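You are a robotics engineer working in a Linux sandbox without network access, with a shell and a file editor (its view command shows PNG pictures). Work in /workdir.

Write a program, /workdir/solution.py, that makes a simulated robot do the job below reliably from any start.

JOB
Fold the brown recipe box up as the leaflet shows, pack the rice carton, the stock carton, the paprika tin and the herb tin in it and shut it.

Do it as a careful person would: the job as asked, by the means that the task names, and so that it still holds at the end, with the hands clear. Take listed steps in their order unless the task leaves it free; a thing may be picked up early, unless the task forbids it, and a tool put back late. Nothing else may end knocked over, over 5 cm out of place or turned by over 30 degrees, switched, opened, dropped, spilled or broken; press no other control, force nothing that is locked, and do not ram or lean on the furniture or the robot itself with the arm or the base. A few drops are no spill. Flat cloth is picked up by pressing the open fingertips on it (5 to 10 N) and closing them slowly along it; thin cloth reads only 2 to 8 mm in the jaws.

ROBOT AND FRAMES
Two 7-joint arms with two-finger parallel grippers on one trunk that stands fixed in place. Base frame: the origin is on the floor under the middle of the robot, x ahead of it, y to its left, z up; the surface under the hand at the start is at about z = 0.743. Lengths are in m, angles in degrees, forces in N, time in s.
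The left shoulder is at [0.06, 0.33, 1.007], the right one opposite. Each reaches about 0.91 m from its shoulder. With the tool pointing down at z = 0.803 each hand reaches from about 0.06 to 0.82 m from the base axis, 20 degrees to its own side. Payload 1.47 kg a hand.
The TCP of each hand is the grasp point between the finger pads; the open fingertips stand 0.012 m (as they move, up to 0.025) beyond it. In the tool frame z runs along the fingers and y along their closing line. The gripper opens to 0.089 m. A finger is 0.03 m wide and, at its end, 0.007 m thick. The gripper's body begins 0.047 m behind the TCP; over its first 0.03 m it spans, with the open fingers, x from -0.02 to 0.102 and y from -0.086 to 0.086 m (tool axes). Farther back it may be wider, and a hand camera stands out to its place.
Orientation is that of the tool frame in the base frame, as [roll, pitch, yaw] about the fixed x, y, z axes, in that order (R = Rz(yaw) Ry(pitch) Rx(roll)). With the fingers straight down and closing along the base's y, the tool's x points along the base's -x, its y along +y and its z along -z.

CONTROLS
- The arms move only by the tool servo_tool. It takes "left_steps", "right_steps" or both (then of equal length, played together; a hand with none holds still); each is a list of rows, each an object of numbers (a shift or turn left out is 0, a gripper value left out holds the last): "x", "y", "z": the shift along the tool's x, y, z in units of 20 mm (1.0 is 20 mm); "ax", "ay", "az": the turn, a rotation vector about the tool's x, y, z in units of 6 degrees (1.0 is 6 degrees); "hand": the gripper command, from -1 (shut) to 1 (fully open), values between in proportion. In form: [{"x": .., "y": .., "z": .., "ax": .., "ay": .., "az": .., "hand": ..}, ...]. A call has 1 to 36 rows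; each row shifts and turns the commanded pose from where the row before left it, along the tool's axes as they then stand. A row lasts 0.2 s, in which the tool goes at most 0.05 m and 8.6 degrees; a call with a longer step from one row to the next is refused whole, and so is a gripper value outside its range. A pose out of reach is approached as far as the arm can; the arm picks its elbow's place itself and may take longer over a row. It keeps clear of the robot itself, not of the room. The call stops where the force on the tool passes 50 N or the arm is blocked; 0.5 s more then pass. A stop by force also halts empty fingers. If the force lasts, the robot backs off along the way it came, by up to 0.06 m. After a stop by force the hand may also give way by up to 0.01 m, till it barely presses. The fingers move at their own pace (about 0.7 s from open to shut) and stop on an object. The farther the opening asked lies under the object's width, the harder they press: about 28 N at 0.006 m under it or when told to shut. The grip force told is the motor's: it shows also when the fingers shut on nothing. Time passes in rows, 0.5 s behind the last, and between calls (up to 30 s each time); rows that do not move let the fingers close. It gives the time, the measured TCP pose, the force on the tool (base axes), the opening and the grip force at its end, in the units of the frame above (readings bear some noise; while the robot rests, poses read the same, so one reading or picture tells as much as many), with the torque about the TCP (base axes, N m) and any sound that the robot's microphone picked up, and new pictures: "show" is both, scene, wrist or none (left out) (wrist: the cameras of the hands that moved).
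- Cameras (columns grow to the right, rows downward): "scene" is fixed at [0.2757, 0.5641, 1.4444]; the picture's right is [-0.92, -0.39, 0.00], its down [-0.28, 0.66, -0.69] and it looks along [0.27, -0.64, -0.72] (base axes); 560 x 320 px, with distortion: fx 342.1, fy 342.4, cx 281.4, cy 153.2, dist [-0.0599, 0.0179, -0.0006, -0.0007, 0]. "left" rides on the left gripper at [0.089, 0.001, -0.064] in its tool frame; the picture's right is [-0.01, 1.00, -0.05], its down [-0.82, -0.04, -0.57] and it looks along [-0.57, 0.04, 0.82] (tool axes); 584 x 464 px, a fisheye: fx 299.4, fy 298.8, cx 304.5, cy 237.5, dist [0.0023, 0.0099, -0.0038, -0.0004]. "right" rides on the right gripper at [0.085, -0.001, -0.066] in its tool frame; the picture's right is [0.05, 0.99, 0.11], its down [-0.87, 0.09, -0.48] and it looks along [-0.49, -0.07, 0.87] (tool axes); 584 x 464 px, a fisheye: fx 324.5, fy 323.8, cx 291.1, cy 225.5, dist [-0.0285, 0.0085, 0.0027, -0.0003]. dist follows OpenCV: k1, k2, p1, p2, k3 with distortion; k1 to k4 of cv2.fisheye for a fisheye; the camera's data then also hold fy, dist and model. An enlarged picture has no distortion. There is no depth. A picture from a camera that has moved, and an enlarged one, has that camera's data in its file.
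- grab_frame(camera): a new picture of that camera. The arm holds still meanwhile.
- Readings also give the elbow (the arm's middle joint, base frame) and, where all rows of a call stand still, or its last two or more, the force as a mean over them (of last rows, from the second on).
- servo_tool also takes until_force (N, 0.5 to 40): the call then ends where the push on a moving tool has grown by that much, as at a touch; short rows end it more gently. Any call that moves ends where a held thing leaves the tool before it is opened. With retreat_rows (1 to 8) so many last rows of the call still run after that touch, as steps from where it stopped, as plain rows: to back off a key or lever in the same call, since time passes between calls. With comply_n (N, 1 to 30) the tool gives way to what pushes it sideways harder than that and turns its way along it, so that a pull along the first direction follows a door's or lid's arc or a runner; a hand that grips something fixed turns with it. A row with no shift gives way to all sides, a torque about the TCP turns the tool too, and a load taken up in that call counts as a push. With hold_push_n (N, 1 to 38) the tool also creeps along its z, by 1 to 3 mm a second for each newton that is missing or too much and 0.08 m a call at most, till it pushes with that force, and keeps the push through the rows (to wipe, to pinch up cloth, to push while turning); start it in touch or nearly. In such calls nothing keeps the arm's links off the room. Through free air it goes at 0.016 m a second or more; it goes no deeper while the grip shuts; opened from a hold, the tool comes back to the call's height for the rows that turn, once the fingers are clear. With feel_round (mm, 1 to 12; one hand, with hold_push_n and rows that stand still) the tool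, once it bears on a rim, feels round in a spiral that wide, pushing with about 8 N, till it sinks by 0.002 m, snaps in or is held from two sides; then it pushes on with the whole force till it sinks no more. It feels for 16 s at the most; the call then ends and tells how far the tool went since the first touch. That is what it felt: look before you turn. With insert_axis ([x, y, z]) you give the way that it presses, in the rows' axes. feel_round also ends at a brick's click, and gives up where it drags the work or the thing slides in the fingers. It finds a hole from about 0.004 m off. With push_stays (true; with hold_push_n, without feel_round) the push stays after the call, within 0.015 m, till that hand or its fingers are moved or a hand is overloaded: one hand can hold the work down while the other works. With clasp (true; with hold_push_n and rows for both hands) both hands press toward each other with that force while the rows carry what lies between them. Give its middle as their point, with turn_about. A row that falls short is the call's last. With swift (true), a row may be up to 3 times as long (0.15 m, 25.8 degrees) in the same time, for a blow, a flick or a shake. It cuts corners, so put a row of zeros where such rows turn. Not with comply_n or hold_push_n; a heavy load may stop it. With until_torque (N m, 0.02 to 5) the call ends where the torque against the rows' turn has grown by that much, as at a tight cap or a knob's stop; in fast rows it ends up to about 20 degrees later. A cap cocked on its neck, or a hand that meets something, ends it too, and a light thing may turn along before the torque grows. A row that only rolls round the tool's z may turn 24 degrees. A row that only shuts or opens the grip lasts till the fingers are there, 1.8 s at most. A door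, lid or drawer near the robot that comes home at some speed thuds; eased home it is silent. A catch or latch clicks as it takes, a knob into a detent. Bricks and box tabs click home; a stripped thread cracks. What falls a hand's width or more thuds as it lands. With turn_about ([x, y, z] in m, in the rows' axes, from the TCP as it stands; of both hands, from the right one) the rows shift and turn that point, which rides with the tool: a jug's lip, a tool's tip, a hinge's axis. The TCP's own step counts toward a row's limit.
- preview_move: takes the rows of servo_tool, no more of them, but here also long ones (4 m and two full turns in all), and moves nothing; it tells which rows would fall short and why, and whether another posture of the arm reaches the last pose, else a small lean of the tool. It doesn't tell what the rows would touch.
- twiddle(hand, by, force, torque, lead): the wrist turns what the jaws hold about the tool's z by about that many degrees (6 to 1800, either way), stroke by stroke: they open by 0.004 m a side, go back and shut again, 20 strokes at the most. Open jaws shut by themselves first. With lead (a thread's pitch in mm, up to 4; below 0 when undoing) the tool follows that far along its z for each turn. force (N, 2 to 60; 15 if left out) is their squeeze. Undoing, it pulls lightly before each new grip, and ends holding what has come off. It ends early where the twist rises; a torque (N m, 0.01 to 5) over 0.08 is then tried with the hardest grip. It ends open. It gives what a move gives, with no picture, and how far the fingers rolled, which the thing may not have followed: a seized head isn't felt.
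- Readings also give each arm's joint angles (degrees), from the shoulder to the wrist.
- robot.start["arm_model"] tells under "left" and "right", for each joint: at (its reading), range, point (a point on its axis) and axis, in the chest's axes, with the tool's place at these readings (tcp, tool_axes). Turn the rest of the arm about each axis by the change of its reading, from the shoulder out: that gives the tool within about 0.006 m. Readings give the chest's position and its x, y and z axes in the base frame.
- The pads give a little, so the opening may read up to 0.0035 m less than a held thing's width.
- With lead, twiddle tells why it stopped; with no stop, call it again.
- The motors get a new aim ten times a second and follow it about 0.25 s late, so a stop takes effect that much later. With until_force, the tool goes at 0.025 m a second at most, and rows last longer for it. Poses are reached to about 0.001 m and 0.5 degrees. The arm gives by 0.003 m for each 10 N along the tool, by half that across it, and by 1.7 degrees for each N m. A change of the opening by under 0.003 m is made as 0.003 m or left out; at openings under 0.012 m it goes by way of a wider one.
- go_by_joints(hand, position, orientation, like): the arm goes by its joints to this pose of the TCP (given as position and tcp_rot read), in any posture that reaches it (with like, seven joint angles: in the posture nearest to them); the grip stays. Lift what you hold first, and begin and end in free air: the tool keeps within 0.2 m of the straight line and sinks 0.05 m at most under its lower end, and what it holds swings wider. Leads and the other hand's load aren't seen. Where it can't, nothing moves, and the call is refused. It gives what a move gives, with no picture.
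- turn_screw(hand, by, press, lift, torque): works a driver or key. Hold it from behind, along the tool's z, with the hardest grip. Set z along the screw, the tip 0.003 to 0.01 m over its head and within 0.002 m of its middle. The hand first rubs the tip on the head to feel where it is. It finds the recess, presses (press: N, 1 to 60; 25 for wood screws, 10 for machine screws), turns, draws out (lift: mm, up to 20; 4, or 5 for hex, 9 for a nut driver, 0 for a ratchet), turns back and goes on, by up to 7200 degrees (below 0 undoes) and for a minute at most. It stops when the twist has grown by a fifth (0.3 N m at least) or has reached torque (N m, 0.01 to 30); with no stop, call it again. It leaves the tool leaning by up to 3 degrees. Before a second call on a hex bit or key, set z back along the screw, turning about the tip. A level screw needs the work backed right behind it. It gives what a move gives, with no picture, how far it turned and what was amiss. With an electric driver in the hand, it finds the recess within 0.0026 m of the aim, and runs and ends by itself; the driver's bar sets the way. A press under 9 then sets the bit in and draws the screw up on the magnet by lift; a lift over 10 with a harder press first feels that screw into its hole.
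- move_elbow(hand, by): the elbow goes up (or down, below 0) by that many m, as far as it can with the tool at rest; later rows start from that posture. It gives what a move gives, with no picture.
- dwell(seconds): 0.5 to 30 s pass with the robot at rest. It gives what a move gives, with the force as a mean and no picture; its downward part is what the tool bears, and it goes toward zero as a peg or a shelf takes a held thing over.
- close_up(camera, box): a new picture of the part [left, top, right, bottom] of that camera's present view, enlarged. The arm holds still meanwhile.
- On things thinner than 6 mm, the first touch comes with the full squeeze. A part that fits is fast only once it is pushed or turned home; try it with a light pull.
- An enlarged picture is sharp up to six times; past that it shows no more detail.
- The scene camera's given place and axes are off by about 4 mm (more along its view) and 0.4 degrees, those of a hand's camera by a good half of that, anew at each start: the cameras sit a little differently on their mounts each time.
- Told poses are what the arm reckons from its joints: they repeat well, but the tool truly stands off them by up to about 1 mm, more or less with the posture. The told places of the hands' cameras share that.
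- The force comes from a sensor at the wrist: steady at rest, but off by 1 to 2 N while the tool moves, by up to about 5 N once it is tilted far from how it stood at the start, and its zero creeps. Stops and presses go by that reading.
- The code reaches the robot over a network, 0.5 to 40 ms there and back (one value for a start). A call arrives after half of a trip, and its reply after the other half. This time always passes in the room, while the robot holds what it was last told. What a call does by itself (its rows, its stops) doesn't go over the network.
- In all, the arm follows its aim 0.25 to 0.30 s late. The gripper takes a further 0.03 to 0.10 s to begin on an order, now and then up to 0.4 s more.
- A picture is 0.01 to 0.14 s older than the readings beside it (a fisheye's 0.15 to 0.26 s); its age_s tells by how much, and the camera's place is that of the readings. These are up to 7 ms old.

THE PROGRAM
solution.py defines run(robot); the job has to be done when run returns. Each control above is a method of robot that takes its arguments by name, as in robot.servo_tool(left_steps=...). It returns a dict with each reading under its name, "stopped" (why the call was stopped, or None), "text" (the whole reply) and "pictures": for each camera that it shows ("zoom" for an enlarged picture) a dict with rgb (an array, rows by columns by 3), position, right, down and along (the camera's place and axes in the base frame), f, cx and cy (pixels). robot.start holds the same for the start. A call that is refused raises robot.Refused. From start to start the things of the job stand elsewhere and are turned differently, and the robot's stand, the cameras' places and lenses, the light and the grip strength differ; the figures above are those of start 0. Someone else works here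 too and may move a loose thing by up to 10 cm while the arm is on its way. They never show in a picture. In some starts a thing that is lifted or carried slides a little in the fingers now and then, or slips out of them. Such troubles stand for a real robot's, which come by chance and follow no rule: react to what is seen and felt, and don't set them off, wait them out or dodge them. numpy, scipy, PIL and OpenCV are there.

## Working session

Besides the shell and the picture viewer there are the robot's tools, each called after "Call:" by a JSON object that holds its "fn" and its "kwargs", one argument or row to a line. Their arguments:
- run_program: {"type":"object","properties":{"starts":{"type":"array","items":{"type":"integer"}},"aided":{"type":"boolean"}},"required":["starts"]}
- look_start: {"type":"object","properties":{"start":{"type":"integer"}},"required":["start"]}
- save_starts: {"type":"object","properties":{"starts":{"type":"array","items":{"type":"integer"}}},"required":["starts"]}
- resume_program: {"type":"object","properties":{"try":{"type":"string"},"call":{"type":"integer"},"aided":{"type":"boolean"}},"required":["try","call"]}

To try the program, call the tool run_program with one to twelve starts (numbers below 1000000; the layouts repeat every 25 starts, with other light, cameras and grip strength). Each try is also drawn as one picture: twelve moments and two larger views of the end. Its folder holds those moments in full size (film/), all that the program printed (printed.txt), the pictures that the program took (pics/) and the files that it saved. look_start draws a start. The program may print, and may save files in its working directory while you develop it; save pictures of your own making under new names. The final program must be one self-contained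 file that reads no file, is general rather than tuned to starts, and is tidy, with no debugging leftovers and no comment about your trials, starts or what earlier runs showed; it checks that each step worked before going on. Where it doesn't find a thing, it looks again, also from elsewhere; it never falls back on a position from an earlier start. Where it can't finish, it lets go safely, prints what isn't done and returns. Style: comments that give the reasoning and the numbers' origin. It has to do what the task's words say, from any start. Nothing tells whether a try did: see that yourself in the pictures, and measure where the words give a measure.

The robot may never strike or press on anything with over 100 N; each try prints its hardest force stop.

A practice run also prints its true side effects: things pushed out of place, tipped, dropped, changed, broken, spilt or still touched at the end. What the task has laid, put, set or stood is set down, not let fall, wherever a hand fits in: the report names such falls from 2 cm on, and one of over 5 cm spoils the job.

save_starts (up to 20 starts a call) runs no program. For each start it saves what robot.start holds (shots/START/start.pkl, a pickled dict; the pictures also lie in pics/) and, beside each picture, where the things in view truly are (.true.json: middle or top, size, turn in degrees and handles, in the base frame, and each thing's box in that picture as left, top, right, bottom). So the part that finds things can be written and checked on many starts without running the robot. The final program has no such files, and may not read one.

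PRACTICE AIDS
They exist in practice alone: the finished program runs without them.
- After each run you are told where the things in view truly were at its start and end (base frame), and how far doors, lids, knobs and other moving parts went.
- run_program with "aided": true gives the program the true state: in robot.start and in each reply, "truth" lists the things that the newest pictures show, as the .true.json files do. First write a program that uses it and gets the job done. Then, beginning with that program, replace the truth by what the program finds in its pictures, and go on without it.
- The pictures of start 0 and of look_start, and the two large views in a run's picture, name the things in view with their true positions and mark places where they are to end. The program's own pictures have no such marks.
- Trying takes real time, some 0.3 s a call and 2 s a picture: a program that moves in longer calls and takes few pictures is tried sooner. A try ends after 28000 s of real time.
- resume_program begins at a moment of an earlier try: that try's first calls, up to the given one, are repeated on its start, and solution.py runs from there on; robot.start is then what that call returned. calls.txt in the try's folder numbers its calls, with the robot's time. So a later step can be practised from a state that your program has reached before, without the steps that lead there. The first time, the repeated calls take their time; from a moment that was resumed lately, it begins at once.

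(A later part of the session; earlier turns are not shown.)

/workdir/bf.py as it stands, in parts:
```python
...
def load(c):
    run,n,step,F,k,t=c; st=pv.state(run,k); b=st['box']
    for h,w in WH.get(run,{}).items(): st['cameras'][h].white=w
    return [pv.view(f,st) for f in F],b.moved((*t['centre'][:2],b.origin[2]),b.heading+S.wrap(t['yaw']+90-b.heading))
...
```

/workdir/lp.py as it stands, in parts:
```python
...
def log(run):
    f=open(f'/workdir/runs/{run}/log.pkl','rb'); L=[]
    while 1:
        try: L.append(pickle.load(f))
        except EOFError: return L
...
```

```bash
cd /workdir && cat src/f_fold.py
```

```text
# ---------------------------------------------------------------- laying the blank out

# Card cannot be lifted off a table. Its front wall is slid this far over the edge, which
# leaves the floor 20 mm and more inside it.
OVERHANG = 0.038
# The pinching and holding hands have most room and reach with the box this far ahead.
WORK_X = 0.48


def work_places(bench):
    """The blank square to the table's edge and overhanging it, and the place for the later folds."""
    box, table = bench.box, bench.table
    ahead = vec(cos(table.heading), sin(table.heading), 0)
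    x = (table.front + box.width / 2 + box.height - OVERHANG) / ahead[0]
    leftward = np.cross(UP, ahead)
    off_middle = (table.depth(vec(x, 0), slice(2, 3)) - table.depth(vec(x, 0), slice(1, 2))) / 2
    at_edge = vec(x, 0, bench.level) + leftward * np.clip(off_middle, -0.04, 0.04)
    return box.moved(at_edge, table.heading), box.moved(at_edge + ahead * max(0.0, WORK_X - x), table.heading)


def on_the_way(bench, goal, share):
    """The blank part of the way to a goal. It turns about the middle of its whole outline, and
    gives way toward the robot where it would touch the leaflet."""
    box = bench.box
    middle = vec(0, box.width / 2, 0)
    heading = box.heading + share * wrap(goal.heading - box.heading)
    place = (1 - share) * (box.origin + box.axes @ middle) + share * (goal.origin + goal.axes @ middle)
    origin = place - turn(UP, heading - 90) @ middle
    room = bench.table.depth(np.vstack(box.moved(origin, heading).outlines()), slice(3, 4)).min()
    return box.moved(origin + vec(*bench.table.edges[3][0], 0) * max(0.0, 0.01 * sin(180 * share) - room), heading)


def clear_the_way(bench):
    """Sets aside the goods that the blank would sweep, or that lie where a hand comes in low:
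    up to 9 cm beyond the side flaps' ends."""
    at_edge, later = work_places(bench)
    outlines = sum((on_the_way(bench, at_edge, share).outlines() for share in np.linspace(0, 1, 30)), [])
    length, width, height = later.size
    outlines.append(np.array([box.at(hand, length / 2 + out, back, 0) for box in (at_edge, later) for hand in HANDS
                              for out, back in ((2 * height + 0.08, -0.11), (2 * height + 0.08, 0.01),
                                                (2 * height + 0.01, width / 2 + 0.045), (0, width / 2 + 0.045))]))
    for name, item in list(bench.items.items()):
        if (footprint(outlines, 0.004) & footprint([item.outline()])).any():
            set_aside(bench, name, footprint(outlines, 0.012))


def slide(bench, goal):
    """Two fingertips press on the blank, left and right of its middle, and carry it along:
    rubber grips card better than the table does."""
    arms, box = bench.arms, bench.box
    angle = wrap(goal.heading - box.heading)
    middle = box.at("left", 0, 0.02, 0)
    pair = box.moved(middle, -angle / 2)
    bench.go({hand: pair.pose(hand, pair.at(hand, 0.118, 0, CARD + 0.004), spin=35) for hand in HANDS}, 0.05)
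    for hand in HANDS:
        bench.press_down(hand, 14, 0.015)
    # The arms and the rubber give, so the card lags by some millimetres.
    shift = goal.at("left", 0, 0.02, 0) - middle
    shift += unit(shift + 1e-9) * min(0.004, np.linalg.norm(shift))
    angle += np.clip(angle, -1.5, 1.5)
    shares = sweep(0, 1, min(0.2, 0.012 / (np.linalg.norm(shift) + 0.002 * abs(angle))))
    arms.play({hand: [arms.aim[hand].turned(middle, UP, share * angle).moved(share * shift) for share in shares]
               for hand in HANDS})
    arms.play({hand: [arms.aim[hand].moved(UP * 0.02)] for hand in HANDS})
    bench.box = goal


def look_down(bench):
    """Finds the flat blank, whichever way it is turned."""
    x, y, _ = bench.box.at("left", 0, 0.04, 0)
    bench.go({hand: bench.overhead(hand, x - 0.07, 0.15 - SIDE[hand] * y, 20).moved(-UP * 0.08) for hand in HANDS})
    return bench.locate(HANDS)


def lay_out(bench):
    clear_the_way(bench)
    goal = work_places(bench)[0]
    for _ in range(10):
        box = look_down(bench)
        angle, (across, ahead, _) = abs(wrap(goal.heading - box.heading)), (box.origin - goal.origin) @ goal.axes
        if angle < 1.5 and abs(across) < 0.01 and abs(ahead) < 0.004:
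            return
        # The two hands keep clear of each other over a turn of 50 degrees.
        slide(bench, on_the_way(bench, goal, 1 / np.ceil(angle / 50 + 1e-6)))
    raise Trouble("the flat box does not slide to the table's edge")


# ---------------------------------------------------------------- front and back walls

# A crease keeps about half of the angle that it is bent to, and a tenth more after 20 s of
# holding. The flat ears stop the front and back walls at 135 degrees, so these stay near 73.
SET_TIME = 22
LEAST_WALL = 67


def raise_back_wall(bench, hand):
    """A press on the overhanging front wall tips the blank up like a seesaw. The hand goes under
    the lid's wing, the other holds the floor down, and lid and back wall swing over together."""
    arms, box, other = bench.arms, bench.box, OTHER[hand]
    length, width, height = box.size
    radius, outside = height + 0.6 * width, box.way(hand, 0.06, 0, 0)

    def under(angle):
        # Nearly level fingers, 40 mm in from the wing's end: the wing's own crease is weak.
        tip = box.at(hand, length / 2 - 0.051 + 0.85 * height, width / 2 + radius * cos(angle), radius * sin(angle))
        # The wrist trails toward the robot while the wing is far away.
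        trail = np.interp(angle, (28, 75), (16, 0))
        pose = box.pose(hand, tip, (72 * cos(trail), -72 * sin(trail)), 100 + trail)
        return pose.backed(box.way(hand, 0, -sin(angle), cos(angle)))

    if box.folds.get("back", 0) < 40:
        overhang = -bench.table.depth(box.at(other, 0.03, -width / 2 - height, 0), slice(1))
        bench.go({other: bench.hover(other, 0.03, -width / 2 - height + 0.009 - FINGER_WIDTH / 2, (0, 0), 0),
                  hand: under(28).moved(outside)}, 0.07)
        # The finger overlaps the card by 9 mm and turns that lever by 30 degrees.
        arms.shift(other, -UP * (0.006 + (overhang - 0.009) * 0.58), step=0.003)
        if arms.force(other)[2] < 0.8:
            return
        arms.move(hand, under(28))
        arms.shift(other, UP * 0.034, step=0.005)
    else:
        bench.go({hand: under(28).moved(outside)})
        arms.move(hand, under(28))
    # The holding hand leans back, out of the lid's way, and comes down on the still tilted floor.
    bench.go({other: bench.hover(other, 0.03, -0.034, (0, -46), 25, 0.025)}, 0.05)
    arms.shift(other, -UP * 0.024, step=0.008)
    bench.press_down(other, 32, 0.025)
    arms.move(hand, *[under(angle) for angle in sweep(28, 138, 7)])
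    arms.wait(SET_TIME)
    arms.move(hand, *[under(angle) for angle in sweep(138, 62, 8)], under(62).moved(outside))
    box.folds["back"] = 74
    straighten_wing(bench, hand)


def straighten_wing(bench, hand):
    """Lifting the lid has bent its wing forward by some 10 degrees, into the side flap's way.
    A push would take the back wall along, so the wing is pinched and twisted back."""
    arms, box = bench.arms, bench.box
    length, width, height = box.size
    hinge, out = box.at(hand, length / 2 - 0.0112, width / 2, CARD / 2), box.way(hand, 1, 0, 0)
    upright = box.pose(hand, hinge + out * (0.85 * height - 0.035) + UP * (height + 0.6 * width), (72, 0), 90)
    pinch = upright.turned(hinge, box.axes[:, 0], 76 - 90)
    around = pinch.opened(0.06)
    arms.move(hand, around.moved(out * 0.055), around, around.opened(0.012), pinch)
    arms.wait(0.2)
    arms.move(hand, *[pinch.turned(hinge, box.way(hand, 0, cos(76), sin(76)), SIDE[hand] * angle)
                      for angle in (6, 12, 16, 16, 16, 10, 3)])
    arms.move(hand, pinch.opened(0.012), around, around.moved(out * 0.055))


def raise_front_wall(bench, extra, hand="right"):
    """The narrow side of the leaning fingers is a ramp under the overhanging edge, and carries
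    the wall up and over. The other hand holds the floor right behind, so the box does not turn."""
    arms, box, other = bench.arms, bench.box, OTHER[hand]
    _, width, height = box.size

    def below(angle):
        radius = np.interp(angle, (60, 110), (height, height - 0.012))
        beyond = np.interp(angle, (0, 60, 110), (0.030, 0.016, 0.0))
        pose = box.pose(hand, box.at(hand, 0.024, -width / 2 - radius * cos(angle) - CARD / 2 * sin(angle),
                                     CARD / 2 + radius * sin(angle) - CARD / 2 * cos(angle)), (0, -28), 180)
        return pose.moved(pose.axes @ vec(-FINGER_WIDTH / 2, 0, beyond))

    first, away = max(0.0, box.folds.get("front", 0) - 10), -box.axes[:, 1]
    bench.go({other: bench.hover(other, 0.015, 0.015, (25, 0), 270), hand: below(first).moved(away * 0.02)})
    bench.press_down(other, 30, 0.02)
    arms.move(hand, below(first), step=0.005)
    over = [below(angle).moved(-away * extra * angle / 132) for angle in sweep(first, 132, 8)]
    arms.move(hand, *over)
    arms.wait(SET_TIME)
    arms.move(hand, *over[:-5:-1], over[-4].moved(away * 0.055), step=0.01)
    box.folds["front"] = 72


def raise_walls(bench):
    for attempt in range(3):
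        if bench.box.folds.get("back", 0) < LEAST_WALL:
            raise_back_wall(bench, "left" if bench.box.heading > 0 else "right")
            bench.look(folds=("back",))
    for attempt in range(3):
        if bench.box.folds.get("front", 0) < LEAST_WALL <= bench.box.folds["back"]:
            raise_front_wall(bench, 0.003 + 0.005 * attempt)
            bench.look(folds=WALLS)
    if min(bench.box.folds.get(wall, 0) for wall in ("front", "back")) < LEAST_WALL - 4:
        raise Trouble("the front and back walls do not stay up")


# ---------------------------------------------------------------- the ears

def hold_front_wall(bench, hand):
    """Pinches the front wall, which sets it upright, takes the box to its place and holds it down."""
    arms, box, goal = bench.arms, bench.box, work_places(bench)[1]

    def pinch(box):
        return box.pose(hand, box.at(hand, box.length / 2 - 0.06, -box.width / 2, box.height - 0.03), spin=270)

    bench.go({hand: pinch(box).moved(box.way(hand, 0, -0.01, 0)).opened(0.05)})
    arms.move(hand, pinch(box).opened(0.02), pinch(box))
    arms.wait(0.4)
    if not 0.0015 < arms.measured(hand).opening < 0.008:
        raise Trouble("the front wall is not between the fingers")
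    arms.move(hand, pinch(goal), step=0.01)
    bench.press_down(hand, 10, 0.012)
    bench.box = goal


def let_go(bench, hand):
    """Takes the weight off a pinch before opening it, so that the hand does not lurch down."""
    arms = bench.arms
    arms.shift(hand, UP * np.clip(arms.measured(hand).p[2] - arms.aim[hand].p[2], 0, 0.008))
    arms.move(hand, arms.aim[hand].opened(0.045))


def fold_ear(bench, hand, wall, top, seconds):
    """Shut fingers, leaning outward over the flat side flap, push an ear round and into the box."""
    arms, box = bench.arms, bench.box
    end, tilt = (1, box.folds["back"] - 2) if wall == "back" else (-1, 90)
    up, inward = box.way(hand, 0, end * cos(tilt), sin(tilt)), box.way(hand, 0, -end * sin(tilt), cos(tilt))
    out = box.way(hand, 1, 0, 0)
    crease = box.at(hand, box.length / 2 - 0.0035, end * box.width / 2, CARD / 2) + 0.5 * box.height * up

    def behind(angle):
        tip = crease + (box.width / 2 - 0.0215) * (out * cos(angle) + inward * sin(angle))
        pose = box.pose(hand, tip, (52, -12) if wall == "back" else (48, 0), 90)
        return pose.backed(inward * cos(angle) - out * sin(angle), CARD / 2)

    bench.go({hand: behind(-20).moved(out * 0.05)}, 0.05)
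    arms.move(hand, *[behind(angle) for angle in sweep(-35, top, 15)])
    arms.wait(seconds)
    arms.move(hand, *[behind(angle) for angle in sweep(top, 50, 20)], behind(50).moved(out * 0.05))
    box.folds[f"{hand} {wall} ear"] = 87


def fold_ears(bench):
    """The front ears can be bent far enough to stay square at once. The back ones meet the floor
    sooner, because their wall leans, and are held for a while instead."""
    for hand in ("right", "left"):
        leaning = bench.box.folds["front"]
        hold_front_wall(bench, OTHER[hand])
        bench.box.folds["front"] = 90
        bench.look([hand])
        fold_ear(bench, hand, "front", 162, 1)
        fold_ear(bench, hand, "back", 148, 15)
        let_go(bench, OTHER[hand])
        bench.box.folds["front"] = leaning
        bench.look(folds=WALLS)


# ---------------------------------------------------------------- the side walls

def nudge_back_wall(bench, hand):
    """Folding the ears has pushed the back wall over. It is pulled upright by an ear, and then
    springs back by 12 degrees, to about the front wall's angle."""
    arms, box = bench.arms, bench.box

    def on_ear(wall, opening=0.0):
        # A point near the ear's end, 60 mm from the wall's crease and 60 degrees ahead of the wall.
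        back, up = box.width / 2 + 0.06 * cos(wall + 60), 0.06 * sin(wall + 60)
        return box.pose(hand, box.at(hand, box.length / 2 - 0.002, back, up - 0.018), OFF_LID, opening=opening)

    leaning = box.folds["back"]
    bench.go({hand: on_ear(leaning, 0.03)})
    arms.move(hand, on_ear(leaning))
    arms.move(hand, *[on_ear(wall) for wall in (*sweep(leaning, 90, 7), 84, 78)], step=0.004)
    arms.move(hand, on_ear(78, 0.03))
    box.folds["back"] = 77


def clamp_ears(bench, hand):
    """One pinch takes the raised ends of both ears of a side. Pushing them down pulls both walls
    upright, by a degree for each 1.1 mm. Past 90 degrees a wall is in the inner wall's way, and
    under 85 its ear holds that wall too high for the tabs to catch. So the pinch is taken as high
    as is needed for the middle of that range, and ends on the floor."""
    arms, box = bench.arms, bench.box
    angles = box.folds["front"], box.folds["back"]
    drop = (box.width / 2 - 0.005) * np.radians(min(88.3 - np.mean(angles), 90.3 - max(angles)))

    def on_ears(height, opening):
        return box.pose(hand, box.at(hand, box.length / 2 - 0.0035, 0, CARD + height), OFF_LID, 0, opening).backed(-UP)

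    bench.go({hand: on_ears(drop, 0.036)})
    arms.move(hand, on_ears(drop, 0.0))
    if not 0.0015 < arms.measured(hand).opening < 0.008:
        raise Trouble("the ears are not between the fingers")
    arms.move(hand, on_ears(-0.009, 0.0), step=0.003)
    # The front wall is seen edge-on from 85 degrees up, so the next fit has to start below that.
    box.folds.update(front=83, back=87)


def beneath_side(box, hand, angle):
    """Shut fingers behind the side flap as it stands up; they come upright as it does."""
    leaning = np.clip((88 - angle) / 45, 0, 1)
    radius = box.height + 0.007 + np.interp(angle, (20, 60), (box.height - 0.013, 0.45 * box.height))
    tip = box.at(hand, box.length / 2 + radius * cos(angle) + FINGER_END * (1 - leaning),
                 (0.0235 - box.width / 2) * leaning + (box.width / 2 - BEFORE_LID) * (1 - leaning),
                 CARD / 2 + radius * sin(angle))
    pose = box.pose(hand, tip, (48 * leaning, 0), 90 * leaning)
    return pose.backed(box.way(hand, -sin(angle), 0, cos(angle)), CARD / 2)


def on_inner_wall(box, hand, angle, distance):
    """A point of the inner wall's back as it rolls over; the 7 mm top strip takes most of the
    first 90 degrees."""
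    out, top = box.way(hand, 1, 0, 0), min(0.85 * angle, 90)
    return (box.at(hand, box.length / 2, box.width / 2 - BEFORE_LID, CARD / 2 + box.height)
            + 0.007 * (UP * cos(top) - out * sin(top)) + distance * (UP * cos(angle) - out * sin(angle))
            + CARD / 2 * (out * cos(angle) + UP * sin(angle)))


def stand_side_up(bench, hand):
    """The other hand lifts the box by what it holds, this one goes under the side flap, and the
    box is set down again. Shut fingers raise the flap and bend it over the ears. False if the
    box slid in the fingers or the flap was missed."""
    arms, box, other = bench.arms, bench.box, OTHER[hand]
    out, low, upright_zero = box.way(hand, 1, 0, 0), beneath_side(box, hand, 14), arms.zero[hand]
    bench.go({hand: low.moved(out * 0.035 + UP * 0.02)})
    level = arms.measured(other).opened(0.0)
    tilted = level.turned(box.at(other, box.length / 2, 0, 0), box.axes[:, 1], SIDE[other] * 4)
    arms.move(other, tilted.moved(UP * 0.02), step=0.005)
    arms.move(hand, low.moved(out * 0.025), low)
    arms.move(other, level, until_force=4)
    if arms.measured(other).p[2] > level.p[2] + 0.004 or arms.measured(other).opening < 0.0015:
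        arms.shift(hand, out * 0.035)
        return False
    bench.press_down(other, 10, 0.012)
    arms.zero[hand] = upright_zero
    arms.move(hand, *[beneath_side(box, hand, angle) for angle in sweep(14, 90, 6)],
              *[box.pose(hand, on_inner_wall(box, hand, angle, np.interp(angle, (40, 80), (0.47 * box.height, 0.042)))
                         + out * FINGER_END * np.interp(angle, (20, 45), (2, 1))) for angle in sweep(0, 80, 8)])
    # The bent flap pushes back with about 2 N.
    return np.linalg.norm(arms.force(hand)) > 0.9


def roll_side_in(bench, hand):
    """The fingers open astride the wall: the inner pad swings the inner wall down, and the outer
    one closes in once it is below the wall's top."""
    arms, box = bench.arms, bench.box
    out, hinge = box.way(hand, 1, 0, 0), box.at(hand, box.length / 2, 0, 0)

    def astride(angle):
        pad = on_inner_wall(box, hand, angle, np.interp(angle, (80, 115, 150), (0.036, 0.039, box.height - 0.0085)))
        pad = pad + UP * FINGER_END * max(0, cos(angle))
        opening = (hinge - pad) @ out + CARD / 2 + np.interp(angle, (105, 125), (0.013, 0.0))
        return box.pose(hand, pad + out * opening / 2, opening=opening)

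    arms.move(hand, astride(80), step=0.004)
    for first, last in ((80, 105), (105, 160)):
        arms.move(hand, *[astride(angle) for angle in sweep(first, last, 6)])
        if np.linalg.norm(arms.force(hand)) > 15:
            arms.move(hand, *[astride(angle) for angle in sweep(last, 80, 10)], astride(80).opened(OPEN))
            raise Trouble(f"the {hand} inner wall jams")
    # The tabs scrape along the floor over the last 20 degrees; a lift of 6 mm eases them.
    arms.move(hand, *[astride(angle).moved(UP * 0.0003 * (angle - 160)) for angle in sweep(160, 180, 4)])
    arms.move(hand, arms.aim[hand].opened(0.0))
    for _ in range(15):
        # Three layers of card, and the wall stays hooked.
        if arms.measured(hand).opening < 0.0105:
            break
        arms.shift(hand, UP * np.clip(arms.force(hand)[2] / 2500, -0.002, 0.002))
        arms.wait(0.6)
    if not 0.0075 < arms.measured(hand).opening < 0.0115:
        raise Trouble(f"the {hand} inner wall does not close on its ears")
    bench.press_down(hand, 8, 0.02)
    box.folds.update({f"{hand} {panel}": 90 for panel in ("outer", "top", "inner", "front ear", "back ear")})


def hold_side_wall(bench, hand):
    box = bench.box
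    pinch = box.pose(hand, box.at(hand, box.length / 2 - 0.0035, box.width / 2 - BEFORE_LID, 0.018))
    bench.go({hand: pinch.opened(0.05)})
    bench.arms.move(hand, pinch)
    bench.press_down(hand, 8, 0.012)


def seat_tabs(bench, hand, clicks):
    """Lets go of the wall and presses on its top, harder and harder, until its two tabs have
    clicked into the floor, which makes so many clicks in all. The hand then stays to hold the box."""
    arms, box = bench.arms, bench.box
    # The pinch tells where the 10 mm thick wall is; the press goes on its inner half.
    wall = (arms.measured(hand).p - box.origin) @ box.way(hand, 1, 0, 0)
    top = box.at(hand, wall - 0.0025, box.width / 2 - BEFORE_LID + 0.008, box.height + CARD)
    let_go(bench, hand)
    bench.go({hand: box.pose(hand, top + UP * 0.009)}, 0.09)
    for newtons in (20, 28, 36):
        bench.press_down(hand, newtons, 0.024)
        # Two clicks may sound as one; a wall that still stands on a tab is 3 mm too high.
        if arms.heard.count("click") + (arms.measured(hand).tip[2] < top[2] + 0.001) >= clicks:
            bench.press_down(hand, 10, 0.005)
            return
    raise Trouble(f"the tabs of the {hand} side wall are not in their slots")


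def fold_sides(bench):
    """For the right wall the box is held by its left ears, for the left wall by the right wall."""
    for _ in range(3):
        if bench.box.folds["back"] < bench.box.folds["front"] - 2:
            nudge_back_wall(bench, "left")
            bench.look(folds=WALLS)
    clicks = {}
    for hand, hold in (("right", clamp_ears), ("left", hold_side_wall)):
        for attempt in range(5):
            unheld = dict(bench.box.folds)
            if attempt or hand == "right":
                hold(bench, OTHER[hand])
            bench.look([hand], ("front",) * (hand == "right"), spin=270 if hand == "right" or attempt else 0)
            if bench.box.folds["front"] > 82.3 - attempt and stand_side_up(bench, hand):
                break
            let_go(bench, OTHER[hand])
            bench.box.folds = unheld
            bench.look(folds=WALLS)
        else:
            raise Trouble(f"the {hand} side flap does not come up")
        clicks[hand] = bench.arms.heard.count("click")
        roll_side_in(bench, hand)
        if hand == "right":
            let_go(bench, "left")
    seat_tabs(bench, "left", clicks["left"] + 2)
    seat_tabs(bench, "right", clicks["right"] + 4)
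    bench.look(folds=WALLS)


# ---------------------------------------------------------------- the lid

WINGS = ("left wing", "right wing")


def fold_wing(bench, hand, top):
    """The other hand pinches the tuck flap from above, which steadies the lid and holds the box
    down. This one, nearly level, pushes the wing round and squeezes it against the lid."""
    arms, box, other = bench.arms, bench.box, OTHER[hand]
    length, width, height = box.size
    forward, out = box.way(hand, 0, -1, 0), box.way(hand, 1, 0, 0)
    back = width / 2 + height * cos(box.folds["back"])
    crease = box.at(hand, length / 2 - 0.0112, back, height + 0.6 * width)

    def at(angle, astride=True):
        pad = (crease + 0.66 * height * (out * cos(angle) + forward * sin(angle))
               + CARD / 2 * (out * sin(angle) - forward * cos(angle))
               - forward * FINGER_END * np.interp(angle, (50, 90), (1, 0)))
        opening = astride * ((pad - crease) @ forward + CARD / 2 + np.interp(angle, (100, 125), (0.012, 0.0)))
        pose = box.pose(hand, pad - forward * opening / 2, (78, 0), 90, opening)
        return pose.moved(-pose.axes[:, 0] * FINGER_WIDTH / 2)

    pinch = box.pose(other, box.at(hand, 0.02, back, 1.9 * height + width - 0.028), (25, 0), 90)
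    around = pinch.moved(-forward * 0.008).opened(0.06)
    bench.go({hand: at(-35, False).moved(out * 0.04), other: around}, 2 * height + width + 0.025)
    arms.move(other, around.opened(0.012), pinch)
    if arms.measured(other).opening < 0.0015:
        raise Trouble("the tuck flap is not between the fingers")
    bench.press_down(other, 14, 0.014)
    arms.move(hand, *[at(angle, False) for angle in sweep(-45, 85, 10)])
    arms.move(hand, at(85), step=0.005)
    arms.move(hand, *[at(angle) for angle in sweep(85, top, 8)])
    arms.wait(0.6)
    arms.move(hand, *[at(angle) for angle in sweep(top, 60, 10)], at(60).moved(out * 0.06))
    arms.press(other, -UP, 1, 0.012, 0.008)
    arms.move(other, pinch.opened(0.012), around)
    arms.move(other, around.moved(UP * 0.06), around.moved(UP * 0.06 - out * 0.12 + forward * 0.12))
    box.folds[hand + " wing"] = 93


def fold_wings(bench):
    for hand in ("right", "left"):
        bench.look(folds=WALLS + WINGS)
        fold_wing(bench, hand, 171)


def tuck_in(bench, hand):
    """The hand pulls the lid down by its tuck flap, and the wings slide in. It bends the tuck
    down over the front wall and carries its tip up and over that wall, as the lid rises again.
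    The other hand then presses the lid home. One of the two always holds the box down, for the
    goods creep into the tuck's way when it slides."""
    arms, box, other = bench.arms, bench.box, OTHER[hand]
    length, width, height = box.size
    lid, tuck = width - CARD, 0.9 * height
    # A push near the holding hand does not turn the box.
    near = length / 2 - 0.07

    def from_hinge(out, forward, up):
        return box.at(other, out, width / 2 - forward, CARD / 2 + height + up)

    def finger(forward, up, lean=0, out=near):
        return box.pose(hand, from_hinge(out, forward + FINGER_WIDTH / 2, up), (0, -lean))

    def on_tuck(rise):
        # The top of the upright lid is only within reach of a hand that leans toward the robot.
        radius = lid + tuck - 0.018
        return finger(radius * cos(rise) - FINGER_WIDTH * np.interp(rise, (0, 25), (0.5, 1)),
                      radius * sin(rise) + CARD / 2, np.interp(rise, (60, 95), (0, 18)), near * (rise < 48) * (1 - rise / 48))

    def on_lid(rise):
        tip = from_hinge(length / 2 - 0.028, 0.7 * lid * cos(rise) - FINGER_WIDTH / 2, 0.7 * lid * sin(rise))
        return box.pose(other, tip, (45, 0), 180).backed(-UP)

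    on_wall = box.pose(other, box.at(other, length / 2 + 0.002, 0, height + 0.004), (45, 0), 180, 0.012)
    first = max(55, 101 - box.folds.get("lid", 0))
    bench.go({other: on_wall.moved(box.way(other, 0.1, 0, 0.03)), hand: on_tuck(first).moved(box.way(hand, 0.15, -0.15 * sin(first), 0))})
    arms.move(other, on_wall, step=0.02)
    bench.press_down(other, 26, 0.022)
    # A pressing arm also pushes away from its shoulder; 5 mm back cancels that.
    arms.shift(other, box.way(other, 0, -0.005, 0))
    arms.move(hand, on_tuck(first).moved(box.way(hand, 0.15, 0, 0)), *[on_tuck(rise) for rise in sweep(first + 5, 48, 5)])
    if np.linalg.norm(arms.force(hand)) > 3.2:
        raise Trouble("a wing of the lid has landed on a side wall")
    arms.move(hand, *[on_tuck(rise) for rise in sweep(48, 4, 4)])
    # The finger goes down past the tuck's tip and takes it along up, leaning so that it does not slip off.
    past = lid + tuck * cos(max(45, box.folds.get("tuck", 0) + 10))
    arms.move(hand, finger(past + 0.005, 0.002, 7), finger(past, -0.8 * tuck, 7), step=0.005)
    arms.move(hand, finger(past - 0.002, -0.4 * tuck, 5), finger(past - 0.15 * tuck, 0.005), step=0.003)
    arms.move(hand, finger(width - 0.02, 0.005), finger(width - 0.009, 0.003, 10), step=0.005)
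    bench.press_down(hand, 14, 0.015)
    arms.play({hand: [arms.aim[hand].moved(box.way(hand, 0, -0.002, 0))],
               other: [on_wall.moved(box.way(other, 0.005, 0, 0.08)), on_lid(45)]})
    # At this rise the tuck's tip is 16 mm deep behind the wall.
    inside = np.degrees(np.arcsin((tuck - 0.016) / lid))
    arms.move(other, *[on_lid(rise) for rise in sweep(45, inside, 4)], step=0.007)
    arms.move(hand, finger(width - 0.008, 0.003, 10), finger(width + 0.02, 0.006, 10), step=0.007)
    arms.move(other, *[on_lid(rise) for rise in sweep(inside, -7, 4)], until_force=12)
    arms.wait(3)
    rise = np.degrees(np.arcsin((arms.measured(other).p[2] - on_lid(0).p[2]) / (0.7 * lid)))
    arms.shift(other, UP * 0.02, step=0.005)
    return rise < 3


def lid_cover(bench):
    """The share of the box's two front corners at which the cameras see card at the rim's height,
    and not the dark inside or the goods: all of it under a shut lid, little under one that has sprung up."""
    bench.box.folds.update(front=90, back=90, lid=91, tuck=88)
    box, shares = bench.look(), []
    for hand, view in zip(HANDS, bench.latest[-2:]):
        corner = np.array([[box.at(hand, box.length / 2 - 0.016 - inward, back + 0.008 - box.width / 2, box.height + CARD)
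                            for inward in np.linspace(0, 0.02, 11)] for back in np.linspace(0, 0.02, 11)])
        view.allow_for_shade()
        colour = view.sample(view.colour, view.project(corner))
        # Brown lies about as far above green in red as below it in blue.
        brown = np.abs(colour[..., 0] - colour[..., 1] - 0.45 * warmth(colour)) < 0.15
        shares.append(np.mean(brown & (warmth(colour) > 0.15)))
    return np.mean(shares)


def shut_lid(bench):
    hand = "left" if bench.look(folds=WALLS + WINGS).origin[1] > 0 else "right"
    for _ in range(3):
        felt_level = tuck_in(bench, hand)
        cover = lid_cover(bench)
        if felt_level and cover > 0.85:
            return
        if cover > 0.5:
            raise Trouble("the lid stays ajar")
        # With its tuck outside, the lid springs back to this angle.
        bench.box.folds.update(lid=55, tuck=50)
    raise Trouble("the tuck flap does not go in")
```

```bash
cd /workdir && cat src/e_goods.py
```

```text
# ---------------------------------------------------------------- moving the goods

# Goods are carried just high enough to pass over the others, which are about 30 mm high.
LIFT = 0.042
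# This far under an item's width is a firm hold short of the full squeeze.
SQUEEZE = 0.005
# The microphone sticks out 57 mm behind the fingers. To keep it off the lid and its wings, a
# hand leans forward by this much, or works this far in front of the back wall.
OFF_LID = (0, -8)
BEFORE_LID = 0.088


def reach_left(hand, pose):
    """How much farther the arm could stretch. By the arm's model the wrist joint lies 0.247 m
    behind the TCP and 0.076 m off the tool's axis, and comes 0.637 m from the shoulder."""
    wrist = pose.p - 0.247 * pose.axes[:, 2] - vec(0.06, -SIDE[hand] * 0.33, 1.007)
    along = wrist @ pose.axes[:, 2]
    return 0.637 - np.hypot(along, np.linalg.norm(wrist - along * pose.axes[:, 2]) - 0.076)


def lid_room(box, pose):
    """Seen from above, the gap between the upright lid with its wings and the hand's camera,
    body, microphone and knuckles, which are taken as discs of 30 mm radius."""
    if "back" not in box.folds:
        return np.inf
    knuckle = 0.024 + 0.36 * pose.opening
    discs = vec((0.09, 0), (0.03, 0), (-0.03, 0), (0, knuckle), (0, -knuckle))
    across, back, _ = ((pose.p + at_height(discs, -0.09) @ pose.axes.T - box.origin) @ box.axes).T
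    return np.hypot(np.maximum(np.abs(across) - box.length / 2 - 0.7 * box.height, 0), back - box.width / 2).min() - 0.03


def around_lid(bench, hand, goal, z):
    """A route at a height: straight if that clears the lid, else out to a lane beside the box,
    where the hand has room to turn, along it and in again."""
    route, box = bench.arms.route, bench.box
    room = [lid_room(box, pose) for pose in route(hand, goal, z)]
    if min(room) > min(0.015, room[0] - 0.001):
        return route(hand, goal, z)
    out, lane = box.way(hand, 1, 0, 0), box.at(hand, box.length / 2 + box.height + 0.115, 0, 0)
    first, last = (pose.moved(out * max(0.0, (lane - pose.tip) @ out) + UP * max(0.0, z - pose.tip[2]))
                   for pose in (bench.arms.aim[hand], goal))
    return route(hand, first, z) + route(hand, last, z, first) + route(hand, goal, z, last)


def travel(bench, hand, goal):
    bench.arms.move(hand, *around_lid(bench, hand, goal, bench.level + 0.09))
    bench.arms.settle(hand)


def waiting(bench, hand):
    """The pose in which a hand is clear of all that the other does with the goods."""
    return Pose((0.4, -SIDE[hand] * 0.33, bench.level + 0.22), hand_axes(hand, (0, 0), 45), 0.0)


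def overlap(a, b):
    """The area (square m) that two convex outlines share."""
    return cv2.intersectConvexConvex(*(cv2.convexHull(np.float32(outline[:, :2])) for outline in (a, b)))[0]


class Grasp:
    """How a hand holds an item: across its width, with the fingertips a depth below its top and
    a shift behind its middle, and leaning backward (against the item's heading)."""

    def __init__(self, hand, depth, lean=0.0, shift=0.0):
        self.hand, self.depth, self.lean, self.shift = hand, depth, lean, shift

    def spin(self, item):
        return (-SIDE[self.hand] * item.heading + 45) % 360 - 45

    def pose(self, item, opening):
        """The TCP is the same for every opening, so opening and shutting do not drag the item."""
        ahead = vec(cos(item.heading), sin(item.heading), 0)
        axes = hand_axes(self.hand, -self.lean * ahead, self.spin(item))
        low = max(item.size[2] - self.depth, 0.005 + FINGER_WIDTH / 2 * abs(sin(self.lean)))
        return Pose(item.foot + UP * low - self.shift * ahead - axes[:, 2] * tip_reach(item.size[1]), axes, opening)

    def possible(self, bench, item):
        """In reach and clear of the lid. The last joint turns 175 degrees either way from where
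        the camera faces away from the shoulder; 20 of them are left for the elbow's wandering."""
        inward = np.degrees(np.arctan2(0.33 + SIDE[self.hand] * item.foot[1], item.foot[0] - 0.06))
        pose = self.pose(item, item.size[1] + 0.02)
        return (abs(self.spin(item) + inward - 180) < 155 and reach_left(self.hand, pose) > 0.012
                and lid_room(bench.box, pose) > 0.01)

    def facing(self, bench, item):
        """The item with that of its equal headings which needs least turning and leaves room
        for the fingers. None if there is no such heading."""
        things = [other.outline() for other in bench.items.values() if other.name != item.name]
        things += bench.box.outlines()[:1]
        headings = np.arange(0, 360, 15) if item.round else item.heading + np.array([0, 180])
        options = [option for option in (item.moved(item.foot, heading) for heading in headings)
                   if self.possible(bench, option) and not any(overlap(with_fingers(option)[1], thing) for thing in things)]
        return min(options, key=lambda option: abs(self.spin(option) - 45), default=None)


def nearer_hand(bench, item):
    return "right" if (item.foot - bench.box.origin * ("back" in bench.box.folds))[1] < 0 else "left"


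def pick(bench, name, grasp):
    """Takes an item, after a last look from right above it. False if it has been moved or was
    not caught; bench.items then holds what is known of its place."""
    arms, hand, item = bench.arms, grasp.hand, grasp.facing(bench, bench.items[name])
    wide = min(OPEN, item.size[1] + 0.02)

    def look_from_above():
        travel(bench, OTHER[hand], waiting(bench, OTHER[hand]))
        travel(bench, hand, grasp.pose(item, wide).moved(UP * 0.07))
        views = bench.views([hand])
        return fit_item(views, item) or search_item(views, item)

    seen = look_from_above()
    if not seen:
        travel(bench, hand, waiting(bench, hand))
        seen = bench.search(name)
        if np.linalg.norm(seen.foot - item.foot) <= 0.02:
            seen = look_from_above() or seen
    bench.items[name] = seen
    if np.linalg.norm(seen.foot - item.foot) > 0.02:
        return False
    item = seen.moved(seen.foot, item.heading + (0 if item.round else wrap(seen.heading - item.heading, 180)))
    if not grasp.possible(bench, item):
        return False
    around = grasp.pose(item, wide)
    arms.move(hand, around.moved(UP * 0.045), around.moved(UP * (grasp.depth + 0.008)), step=0.012)
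    if not arms.move(hand, around, until_force=6):
        # The item may be a few millimetres narrower than it looks.
        for narrower in (0.0, 0.0031, 0.0062):
            arms.move(hand, around.opened(item.size[1] - narrower - SQUEEZE))
            if holding(arms, hand) and arms.reply[hand + "_grasp_force"] > 9:
                bench.items[name], arms.carrier = item, hand
                return True
        arms.move(hand, around)
    arms.shift(hand, UP * 0.06)
    return False


def holding(arms, hand):
    return arms.reply[hand + "_grasp_force"] > 5 and arms.measured(hand).opening > arms.aim[hand].opening + 0.0008


def carry(bench, hand, path):
    """Carries the held item along a path. False if it slips out."""
    arms = bench.arms
    try:
        arms.move(hand, *path, step=0.025)
        arms.settle(hand)
    except Trouble:
        if holding(arms, hand):
            raise
    if not holding(arms, hand):
        arms.carrier = None
    return arms.carrier is not None


def release(arms, hand):
    arms.carrier = None
    arms.move(hand, arms.aim[hand].opened(arms.aim[hand].opening + 2 * SQUEEZE))
    arms.shift(hand, UP * 0.03, step=0.008)


def set_down(bench, grasp, goal, way_back):
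    """Lowers the held item until it bears on its support and lets go. False if it slipped out,
    or if something is in the way; then it is taken back to where it stood."""
    arms, hand = bench.arms, grasp.hand
    down = grasp.pose(goal, arms.aim[hand].opening)
    arms.move(hand, down.moved(-UP * 0.004), until_force=3)
    arrived = holding(arms, hand) and arms.measured(hand).p[2] < down.p[2] + 0.016
    if arrived:
        bench.items[goal.name] = goal
    elif holding(arms, hand) and carry(bench, hand, way_back):
        arms.move(hand, grasp.pose(bench.items[goal.name], down.opening).moved(-UP * 0.004), until_force=3)
    release(arms, hand)
    return arrived


def with_fingers(item):
    """Outlines of an item and of the room that the opened fingers need beside it."""
    fingers = Item("fingers", item.foot, item.heading, (FINGER_WIDTH, item.size[1] + 0.046, 0.0))
    return [item.outline(), fingers.outline()]


def free_spot(bench, grasp, item, taboo):
    """The nearest place for an item that is clear of the taboo cells, the table's edges and the
    other goods. One that an upright hand does not reach counts as far, for it has to be fetched."""
    others = [other for other in bench.items.values() if other.name != item.name]
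    for_item = taboo | (bench.table.depth(MAP) < 0.012) | footprint(sum(map(with_fingers, others), []), 0.01)
    for_fingers = footprint([other.outline() for other in others], 0.01)
    middle, best = MAP[len(MAP) // 2, MAP.shape[1] // 2], (np.inf, None)
    for heading in bench.table.heading + np.arange(0, 360, 45):
        body, fingers = with_fingers(item.moved((*middle, bench.level), heading))
        clash = sum(cv2.filter2D(np.float32(cells_used), -1, np.float32(footprint([outline])))
                    for cells_used, outline in ((for_item, body), (for_fingers, fingers)))
        spots = MAP[::2, ::2][clash[::2, ::2] < 0.5]
        distances = np.linalg.norm(spots - item.foot[:2], axis=1)
        for index in np.argsort(distances):
            goal = item.moved((*spots[index], bench.level), heading)
            cost = distances[index] + abs(grasp.spin(goal) - 45) / 9000
            if cost > best[0]:
                break
            if grasp.possible(bench, goal):
                cost += reach_left(grasp.hand, Grasp(grasp.hand, grasp.depth).pose(goal, 0.0)) < 0.018
                best = min(best, (cost, goal), key=lambda option: option[0])
    return best[1]


def parking(bench, name, taboo):
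    """The most upright grasp that takes an item to a free spot, and that spot; leaning toward
    the robot adds reach. If the item is hemmed in, a neighbour goes first."""
    loose = [item for item in bench.items.values() if item.name not in bench.packed]
    for item in sorted(loose, key=lambda other: np.linalg.norm(other.foot - bench.items[name].foot)):
        for lean in (0, 12, -12, 24, -24, 36, -36, 48, -48):
            grasp = Grasp(nearer_hand(bench, item), 0.02, lean)
            goal = grasp.facing(bench, item) and free_spot(bench, grasp, item, taboo)
            if goal:
                return grasp, goal
    raise Trouble(f"no hand can get the {name} to a free spot")


def set_aside(bench, name, taboo):
    for _ in range(6):
        grasp, goal = parking(bench, name, taboo)
        if pick(bench, goal.name, grasp):
            start = bench.arms.aim[grasp.hand]
            path = around_lid(bench, grasp.hand, grasp.pose(goal, start.opening).moved(UP * 0.02), start.tip[2] + LIFT)
            if carry(bench, grasp.hand, path) and set_down(bench, grasp, goal, path[::-1]) and goal.name == name:
                return
    raise Trouble(f"the {name} could not be moved aside")


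def shove(bench, hand, item, shift):
    """Pushes a packed item sideways along the floor with the flat of the shut fingers."""
    arms, way = bench.arms, unit(shift)
    # The rib on the finger's back begins 9 mm up, so 15 mm below the top it is the rib that pushes.
    behind = item.foot + UP * (item.size[2] - 0.015) - way * (item.size[1] / 2 + finger_thickness(0.0))
    touching = bench.box.pose(hand, behind, (0, -12) if item.round else (0, 0))
    ready = touching.moved(-way * 0.004)
    arms.move(hand, ready.moved(UP * 0.07), ready.moved(UP * 0.03), step=0.02)
    if not arms.move(hand, ready, until_force=5):
        arms.move(hand, touching.moved(shift), ready.moved(shift), step=0.004)
        bench.items[item.name] = item.moved(item.foot + shift, item.heading)
    arms.shift(hand, UP * 0.03)


def drag(bench, hand, item, shift):
    """Slides a packed item by a press on its top, so light that the box stays where it is."""
    arms, box = bench.arms, bench.box
    near_lid = (item.foot + shift - box.origin) @ box.axes[:, 1] > 0.005
    bench.go({hand: box.pose(hand, item.foot + UP * item.size[2], (0, -12 * near_lid)).backed(-UP, 0.008)})
    if arms.move(hand, arms.aim[hand].moved(-UP * 0.02), until_force=2):
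        bench.press_down(hand, 4, 0.006)
        arms.shift(hand, shift + 0.001 * unit(shift), step=0.003)
        bench.items[item.name] = item.moved(item.foot + shift, item.heading)
    arms.shift(hand, UP * 0.02)


def berth(bench, name):
    """Where an item is set down in the box, the shift by which it is then pushed, and the depth
    of the grasp. The stock goes along one side wall, the tins beside it near the front and the
    back, the rice along the other side. Fingers need more room than the goods, so the first
    three are set down with room to spare and then pushed up close. The rice comes last: one
    finger goes between the tins. 13 mm stay free at the sides for the lid's wings."""
    box, item = bench.box, bench.items[name]
    stock, rice = bench.items["stock carton"], bench.items["rice carton"]
    side, wall = nearer_hand(bench, stock), box.length / 2 - 0.0085
    tin = max(other.size[1] for other in bench.items.values() if other.round)

    def finger_room(goods, depth):
        return finger_thickness(box.height - goods.size[2] + depth) + 0.004

    spare = 2 * wall - 0.013 - stock.size[1] - tin - rice.size[1] - 0.004
    rice_depth = next((d for d in (0.018, 0.016, 0.014, 0.012) if finger_room(rice, d) < spare - 0.003), 0.010)
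    gap = max(0.0, spare - finger_room(rice, rice_depth)) / 4
    if item is rice:
        depth, back = rice_depth, 0.002
        first = last = -wall + finger_room(rice, depth) + gap + rice.size[1] / 2
    elif item is stock:
        depth, back = 0.013, 0.002
        last = wall - 0.013 - gap - stock.size[1] / 2
        first = min(last, wall - finger_room(stock, depth) - 0.004 - stock.size[1] / 2)
    else:
        depth, room = 0.015, (box.width - item.size[1] - CARD) / 2
        back = 0.007 - room if any(bench.items[other].round for other in bench.packed) else room - 0.004
        last = wall - 0.013 - 2 * gap - stock.size[1] - 0.001 - tin / 2
        first = min(last, last + gap - 0.018)
    return item.moved(box.at(side, first, back, CARD), box.heading), box.way(side, last - first, 0, 0), depth


def put_in(bench, name, grasp):
    """Carries the held item low over the table to the box's side, looks whether the box is still
    where it was, and takes the item over the wall to its berth."""
    hand, start = grasp.hand, bench.arms.aim[grasp.hand]

    def over():
        return grasp.pose(berth(bench, name)[0], start.opening).moved(UP * (bench.box.height + 0.015))

    beside = over().turned(over().p, UP, -SIDE[hand] * 25).moved(
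        bench.box.at(hand, bench.box.length / 2 + 0.07, -0.025, CARD) - berth(bench, name)[0].foot)
    low = start.tip[2] + LIFT
    path = around_lid(bench, hand, beside.moved(UP * (low - beside.tip[2])), low) + [beside]
    if not carry(bench, hand, path):
        return False
    bench.locate([hand])
    return carry(bench, hand, [over()]) and set_down(bench, grasp, berth(bench, name)[0], [over()] + path[::-1])


def look_inside(bench, hand, names):
    """Those of the named goods that are seen in the box, from right over its front wall. A place
    that is known to 2 or 3 mm from setting the item down is only replaced if it is clearly wrong."""
    box, inside = bench.box, []
    travel(bench, hand, box.pose(hand, box.at(hand, 0, box.width / 2 - 0.07, 0.13), OFF_LID))
    views = bench.views([hand])
    views[0].allow_for_shade()
    for name in names:
        known = bench.items[name]
        guess = known.moved((*known.foot[:2], bench.level + CARD), box.heading)
        seen = fit_item(views, guess) or search_item(views, guess)
        if seen and (np.abs((seen.foot - box.origin) @ box.axes) < np.array(box.size) / 2).all():
            inside.append(name)
            if np.linalg.norm(seen.foot - known.foot) > 0.006:
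                bench.items[name] = seen
    return inside


def stow(bench, hand, name):
    """Brings an item that lies in the box to its final place."""
    goal, push, _ = berth(bench, name)
    for _ in range(3):
        item = bench.items[name]
        if np.linalg.norm(goal.foot - item.foot) > 0.006:
            drag(bench, hand, item, goal.foot - item.foot)
            look_inside(bench, hand, [name])
    if np.linalg.norm(push) > 0.002:
        shove(bench, hand, bench.items[name], push)
    bench.packed.append(name)


def pack_item(bench, name):
    for _ in range(8):
        hand = nearer_hand(bench, bench.items[name])
        # One tin goes right by the upright lid, so tins are held leaning away from it.
        grasp = Grasp(hand, berth(bench, name)[2], *((10, 0.005) if bench.items[name].round else ()))
        if not grasp.facing(bench, bench.items[name]):
            set_aside(bench, name, footprint(bench.box.outlines(), 0.07))
        elif pick(bench, name, grasp):
            # What slips out of the fingers on the way may have fallen into the box, too.
            placed = put_in(bench, name, grasp)
            if look_inside(bench, hand, [name]) or placed:
                stow(bench, hand, name)
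                return hand
            bench.look()
    raise Trouble(f"the {name} could not be packed")


def pack(bench):
    for name in ("stock carton", "paprika tin", "herb tin", "rice carton"):
        hand = pack_item(bench, name)
    # The lid's tuck goes down behind the front wall, and goods creep that way whenever the box slides.
    box = bench.box
    look_inside(bench, hand, bench.packed)
    for item in list(bench.items.values()):
        gap = ((item.outline() - box.origin) @ box.axes[:, 1]).min() + (box.width - CARD) / 2
        if gap < 0.008:
            drag(bench, hand, item, (0.015 - gap) * box.axes[:, 1])
```

```bash
cd /workdir; cat lp.py lg.sh; ls runs | tail -14; python - <<'E'
import pickle,numpy as np
np.set_printoptions(precision=3,suppress=True,linewidth=200)
f=open('runs/067_start240/log.pkl','rb')
while True:
    try: n,k,kw,r=pickle.load(f)
    except EOFError: break
    if 74<=n<=96 and 'left_position' in r: print(n,k,np.array(r['left_position']),np.array(r['left_tcp_rot']),np.array(r['left_force']),r.get('heard',''))
E
```

```text
"""lp.py run a b [hands]: tips in the box frame (u right, v back, up), opening, force"""
import pickle,sys,glob,rep,numpy as np
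S=rep.load('a_base','b_box'); np.set_printoptions(precision=1,suppress=True,linewidth=250)
def log(run):
    f=open(f'/workdir/runs/{run}/log.pkl','rb'); L=[]
    while 1:
        try: L.append(pickle.load(f))
        except EOFError: return L
def box(run,n):
    k=max(k for k in (int(x.split('_')[-1][:-4]) for x in glob.glob(f'/workdir/runs/{run}/state_*')) if k<=n)
    b=pickle.load(open(f'/workdir/runs/{run}/state_{k}.pkl','rb'))[0]['box']; return S.Box(b['origin'],b['heading'],b['size'],b['folds'])
if __name__=='__main__':
    run,a,b=sys.argv[1],int(sys.argv[2]),int(sys.argv[3]); H=[h for h in S.HANDS if len(sys.argv)<5 or h[0] in sys.argv[4]]; B=box(run,b); print(np.array(B.size)*1000,B.origin*1000,round(B.heading,1))
    c=lambda v,f='%.0f':' '.join(f%x for x in v)
    for n,k,kw,r in log(run):
        if a<=n<=b and 'left_position' in r:
            s=f"{n} {r['time_s']:.0f}s {len(kw.get('left_steps',()))}r"
            for h in H:
                p=S.Pose(r[h+'_position'],S.Rotation.from_euler('xyz',r[h+'_tcp_rot'],degrees=True).as_matrix(),r[h+'_width'])
                s+=f" |{h[0].upper()} {c((p.tip-B.origin)@B.axes*1000,'%.1f')} w{p.opening*1000:.1f} g{r[h+'_grasp_force']:.0f} F {c(np.array(r[h+'_force'])@B.axes,'%.1f')}"
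                if len(sys.argv)>4 and 'j' in sys.argv[4]: s+=' J '+c(r[h+'_joint angles'])
            print(s,r.get('heard',''),(r['stopped'] or '')[:40])
#!/bin/bash
# lg.sh run [from [to]] : compact dev log
sed -e 's/array(//g; s/\])/]/g; s/np.float64//g; s/  */ /g; s/\[ /[/g; s/ \]/]/g' runs/$1/dev.txt | awk -v a=${2:-0} -v b=${3:-9999} '{n=substr($1,2)+0; if(n>=a&&n<=b)print}' | cut -c1-${W:-230}
065_start252
066_start239
067_start229
067_start232
067_start233
067_start240
067_start242
067_start243
067_start244
067_start245
067_start246
067_start247
067_start249
067_start252
75 servo_tool [0.622 0.182 0.795] [152.5 -69.4 -40.1] [0.5 0.2 1.8] 
76 servo_tool [0.622 0.182 0.795] [152.7 -69.2 -40.4] [0.3 0.  1.3] 
77 servo_tool [0.627 0.123 0.794] [152.4 -69.3 -40. ] [ 0.  -0.1  0.2] 
78 servo_tool [0.627 0.122 0.795] [152.3 -69.5 -39.9] [-0.2 -0.2 -0.2] 
79 servo_tool [0.627 0.122 0.795] [152.3 -69.5 -39.9] [-0.1 -0.2 -0.4] 
80 servo_tool [0.627 0.122 0.794] [152.3 -69.5 -39.9] [-0.6  0.4 -1.6] 
81 servo_tool [0.627 0.122 0.794] [152.3 -69.5 -40. ] [-0.6  0.4 -2.3] 
82 servo_tool [0.627 0.122 0.794] [152.4 -69.5 -40. ] [-0.1  0.5 -2.6] 
83 servo_tool [0.627 0.123 0.794] [152.5 -69.4 -40.1] [-0.7  1.8 -3.1] 
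84 servo_tool [0.41  0.104 0.848] [152.1 -69.5 -55.4] [2.2 0.6 2.2] 
85 servo_tool [0.411 0.104 0.848] [151.5 -69.5 -54.9] [0.6 0.  2.4] 
86 servo_tool [0.411 0.104 0.848] [151.6 -69.5 -55. ] [0.6 0.4 2.3] 
87 servo_tool [0.411 0.104 0.848] [151.6 -69.5 -55. ] [0.6 0.6 2.1] 
88 servo_tool [0.411 0.104 0.848] [151.6 -69.4 -55. ] [0.6 0.8 2.1] 
89 servo_tool [0.572 0.177 0.861] [151.6 -69.3 -50.5] [-0.1 -0.2  0.3] 
90 servo_tool [0.538 0.119 0.878] [141.6 -67.5 -48.9] [-0.3 -0.4  0. ] 
91 servo_tool [0.538 0.119 0.878] [141.6 -67.5 -48.9] [-0.2 -0.3  0. ] 
92 servo_tool [0.54  0.12  0.878] [140.7 -68.1 -50.9] [-0.8 -2.3  0. ] 
93 servo_tool [0.534 0.175 0.879] [141.2 -67.5 -48.6] [ 0.  -0.2  0. ] 
94 servo_tool [0.353 0.081 0.928] [180.   -0.1  94.8] [0.3 0.1 0.1] 
95 servo_tool [0.353 0.081 0.928] [180.   -0.1  94.8] [0.3 0.2 0.1] 
```

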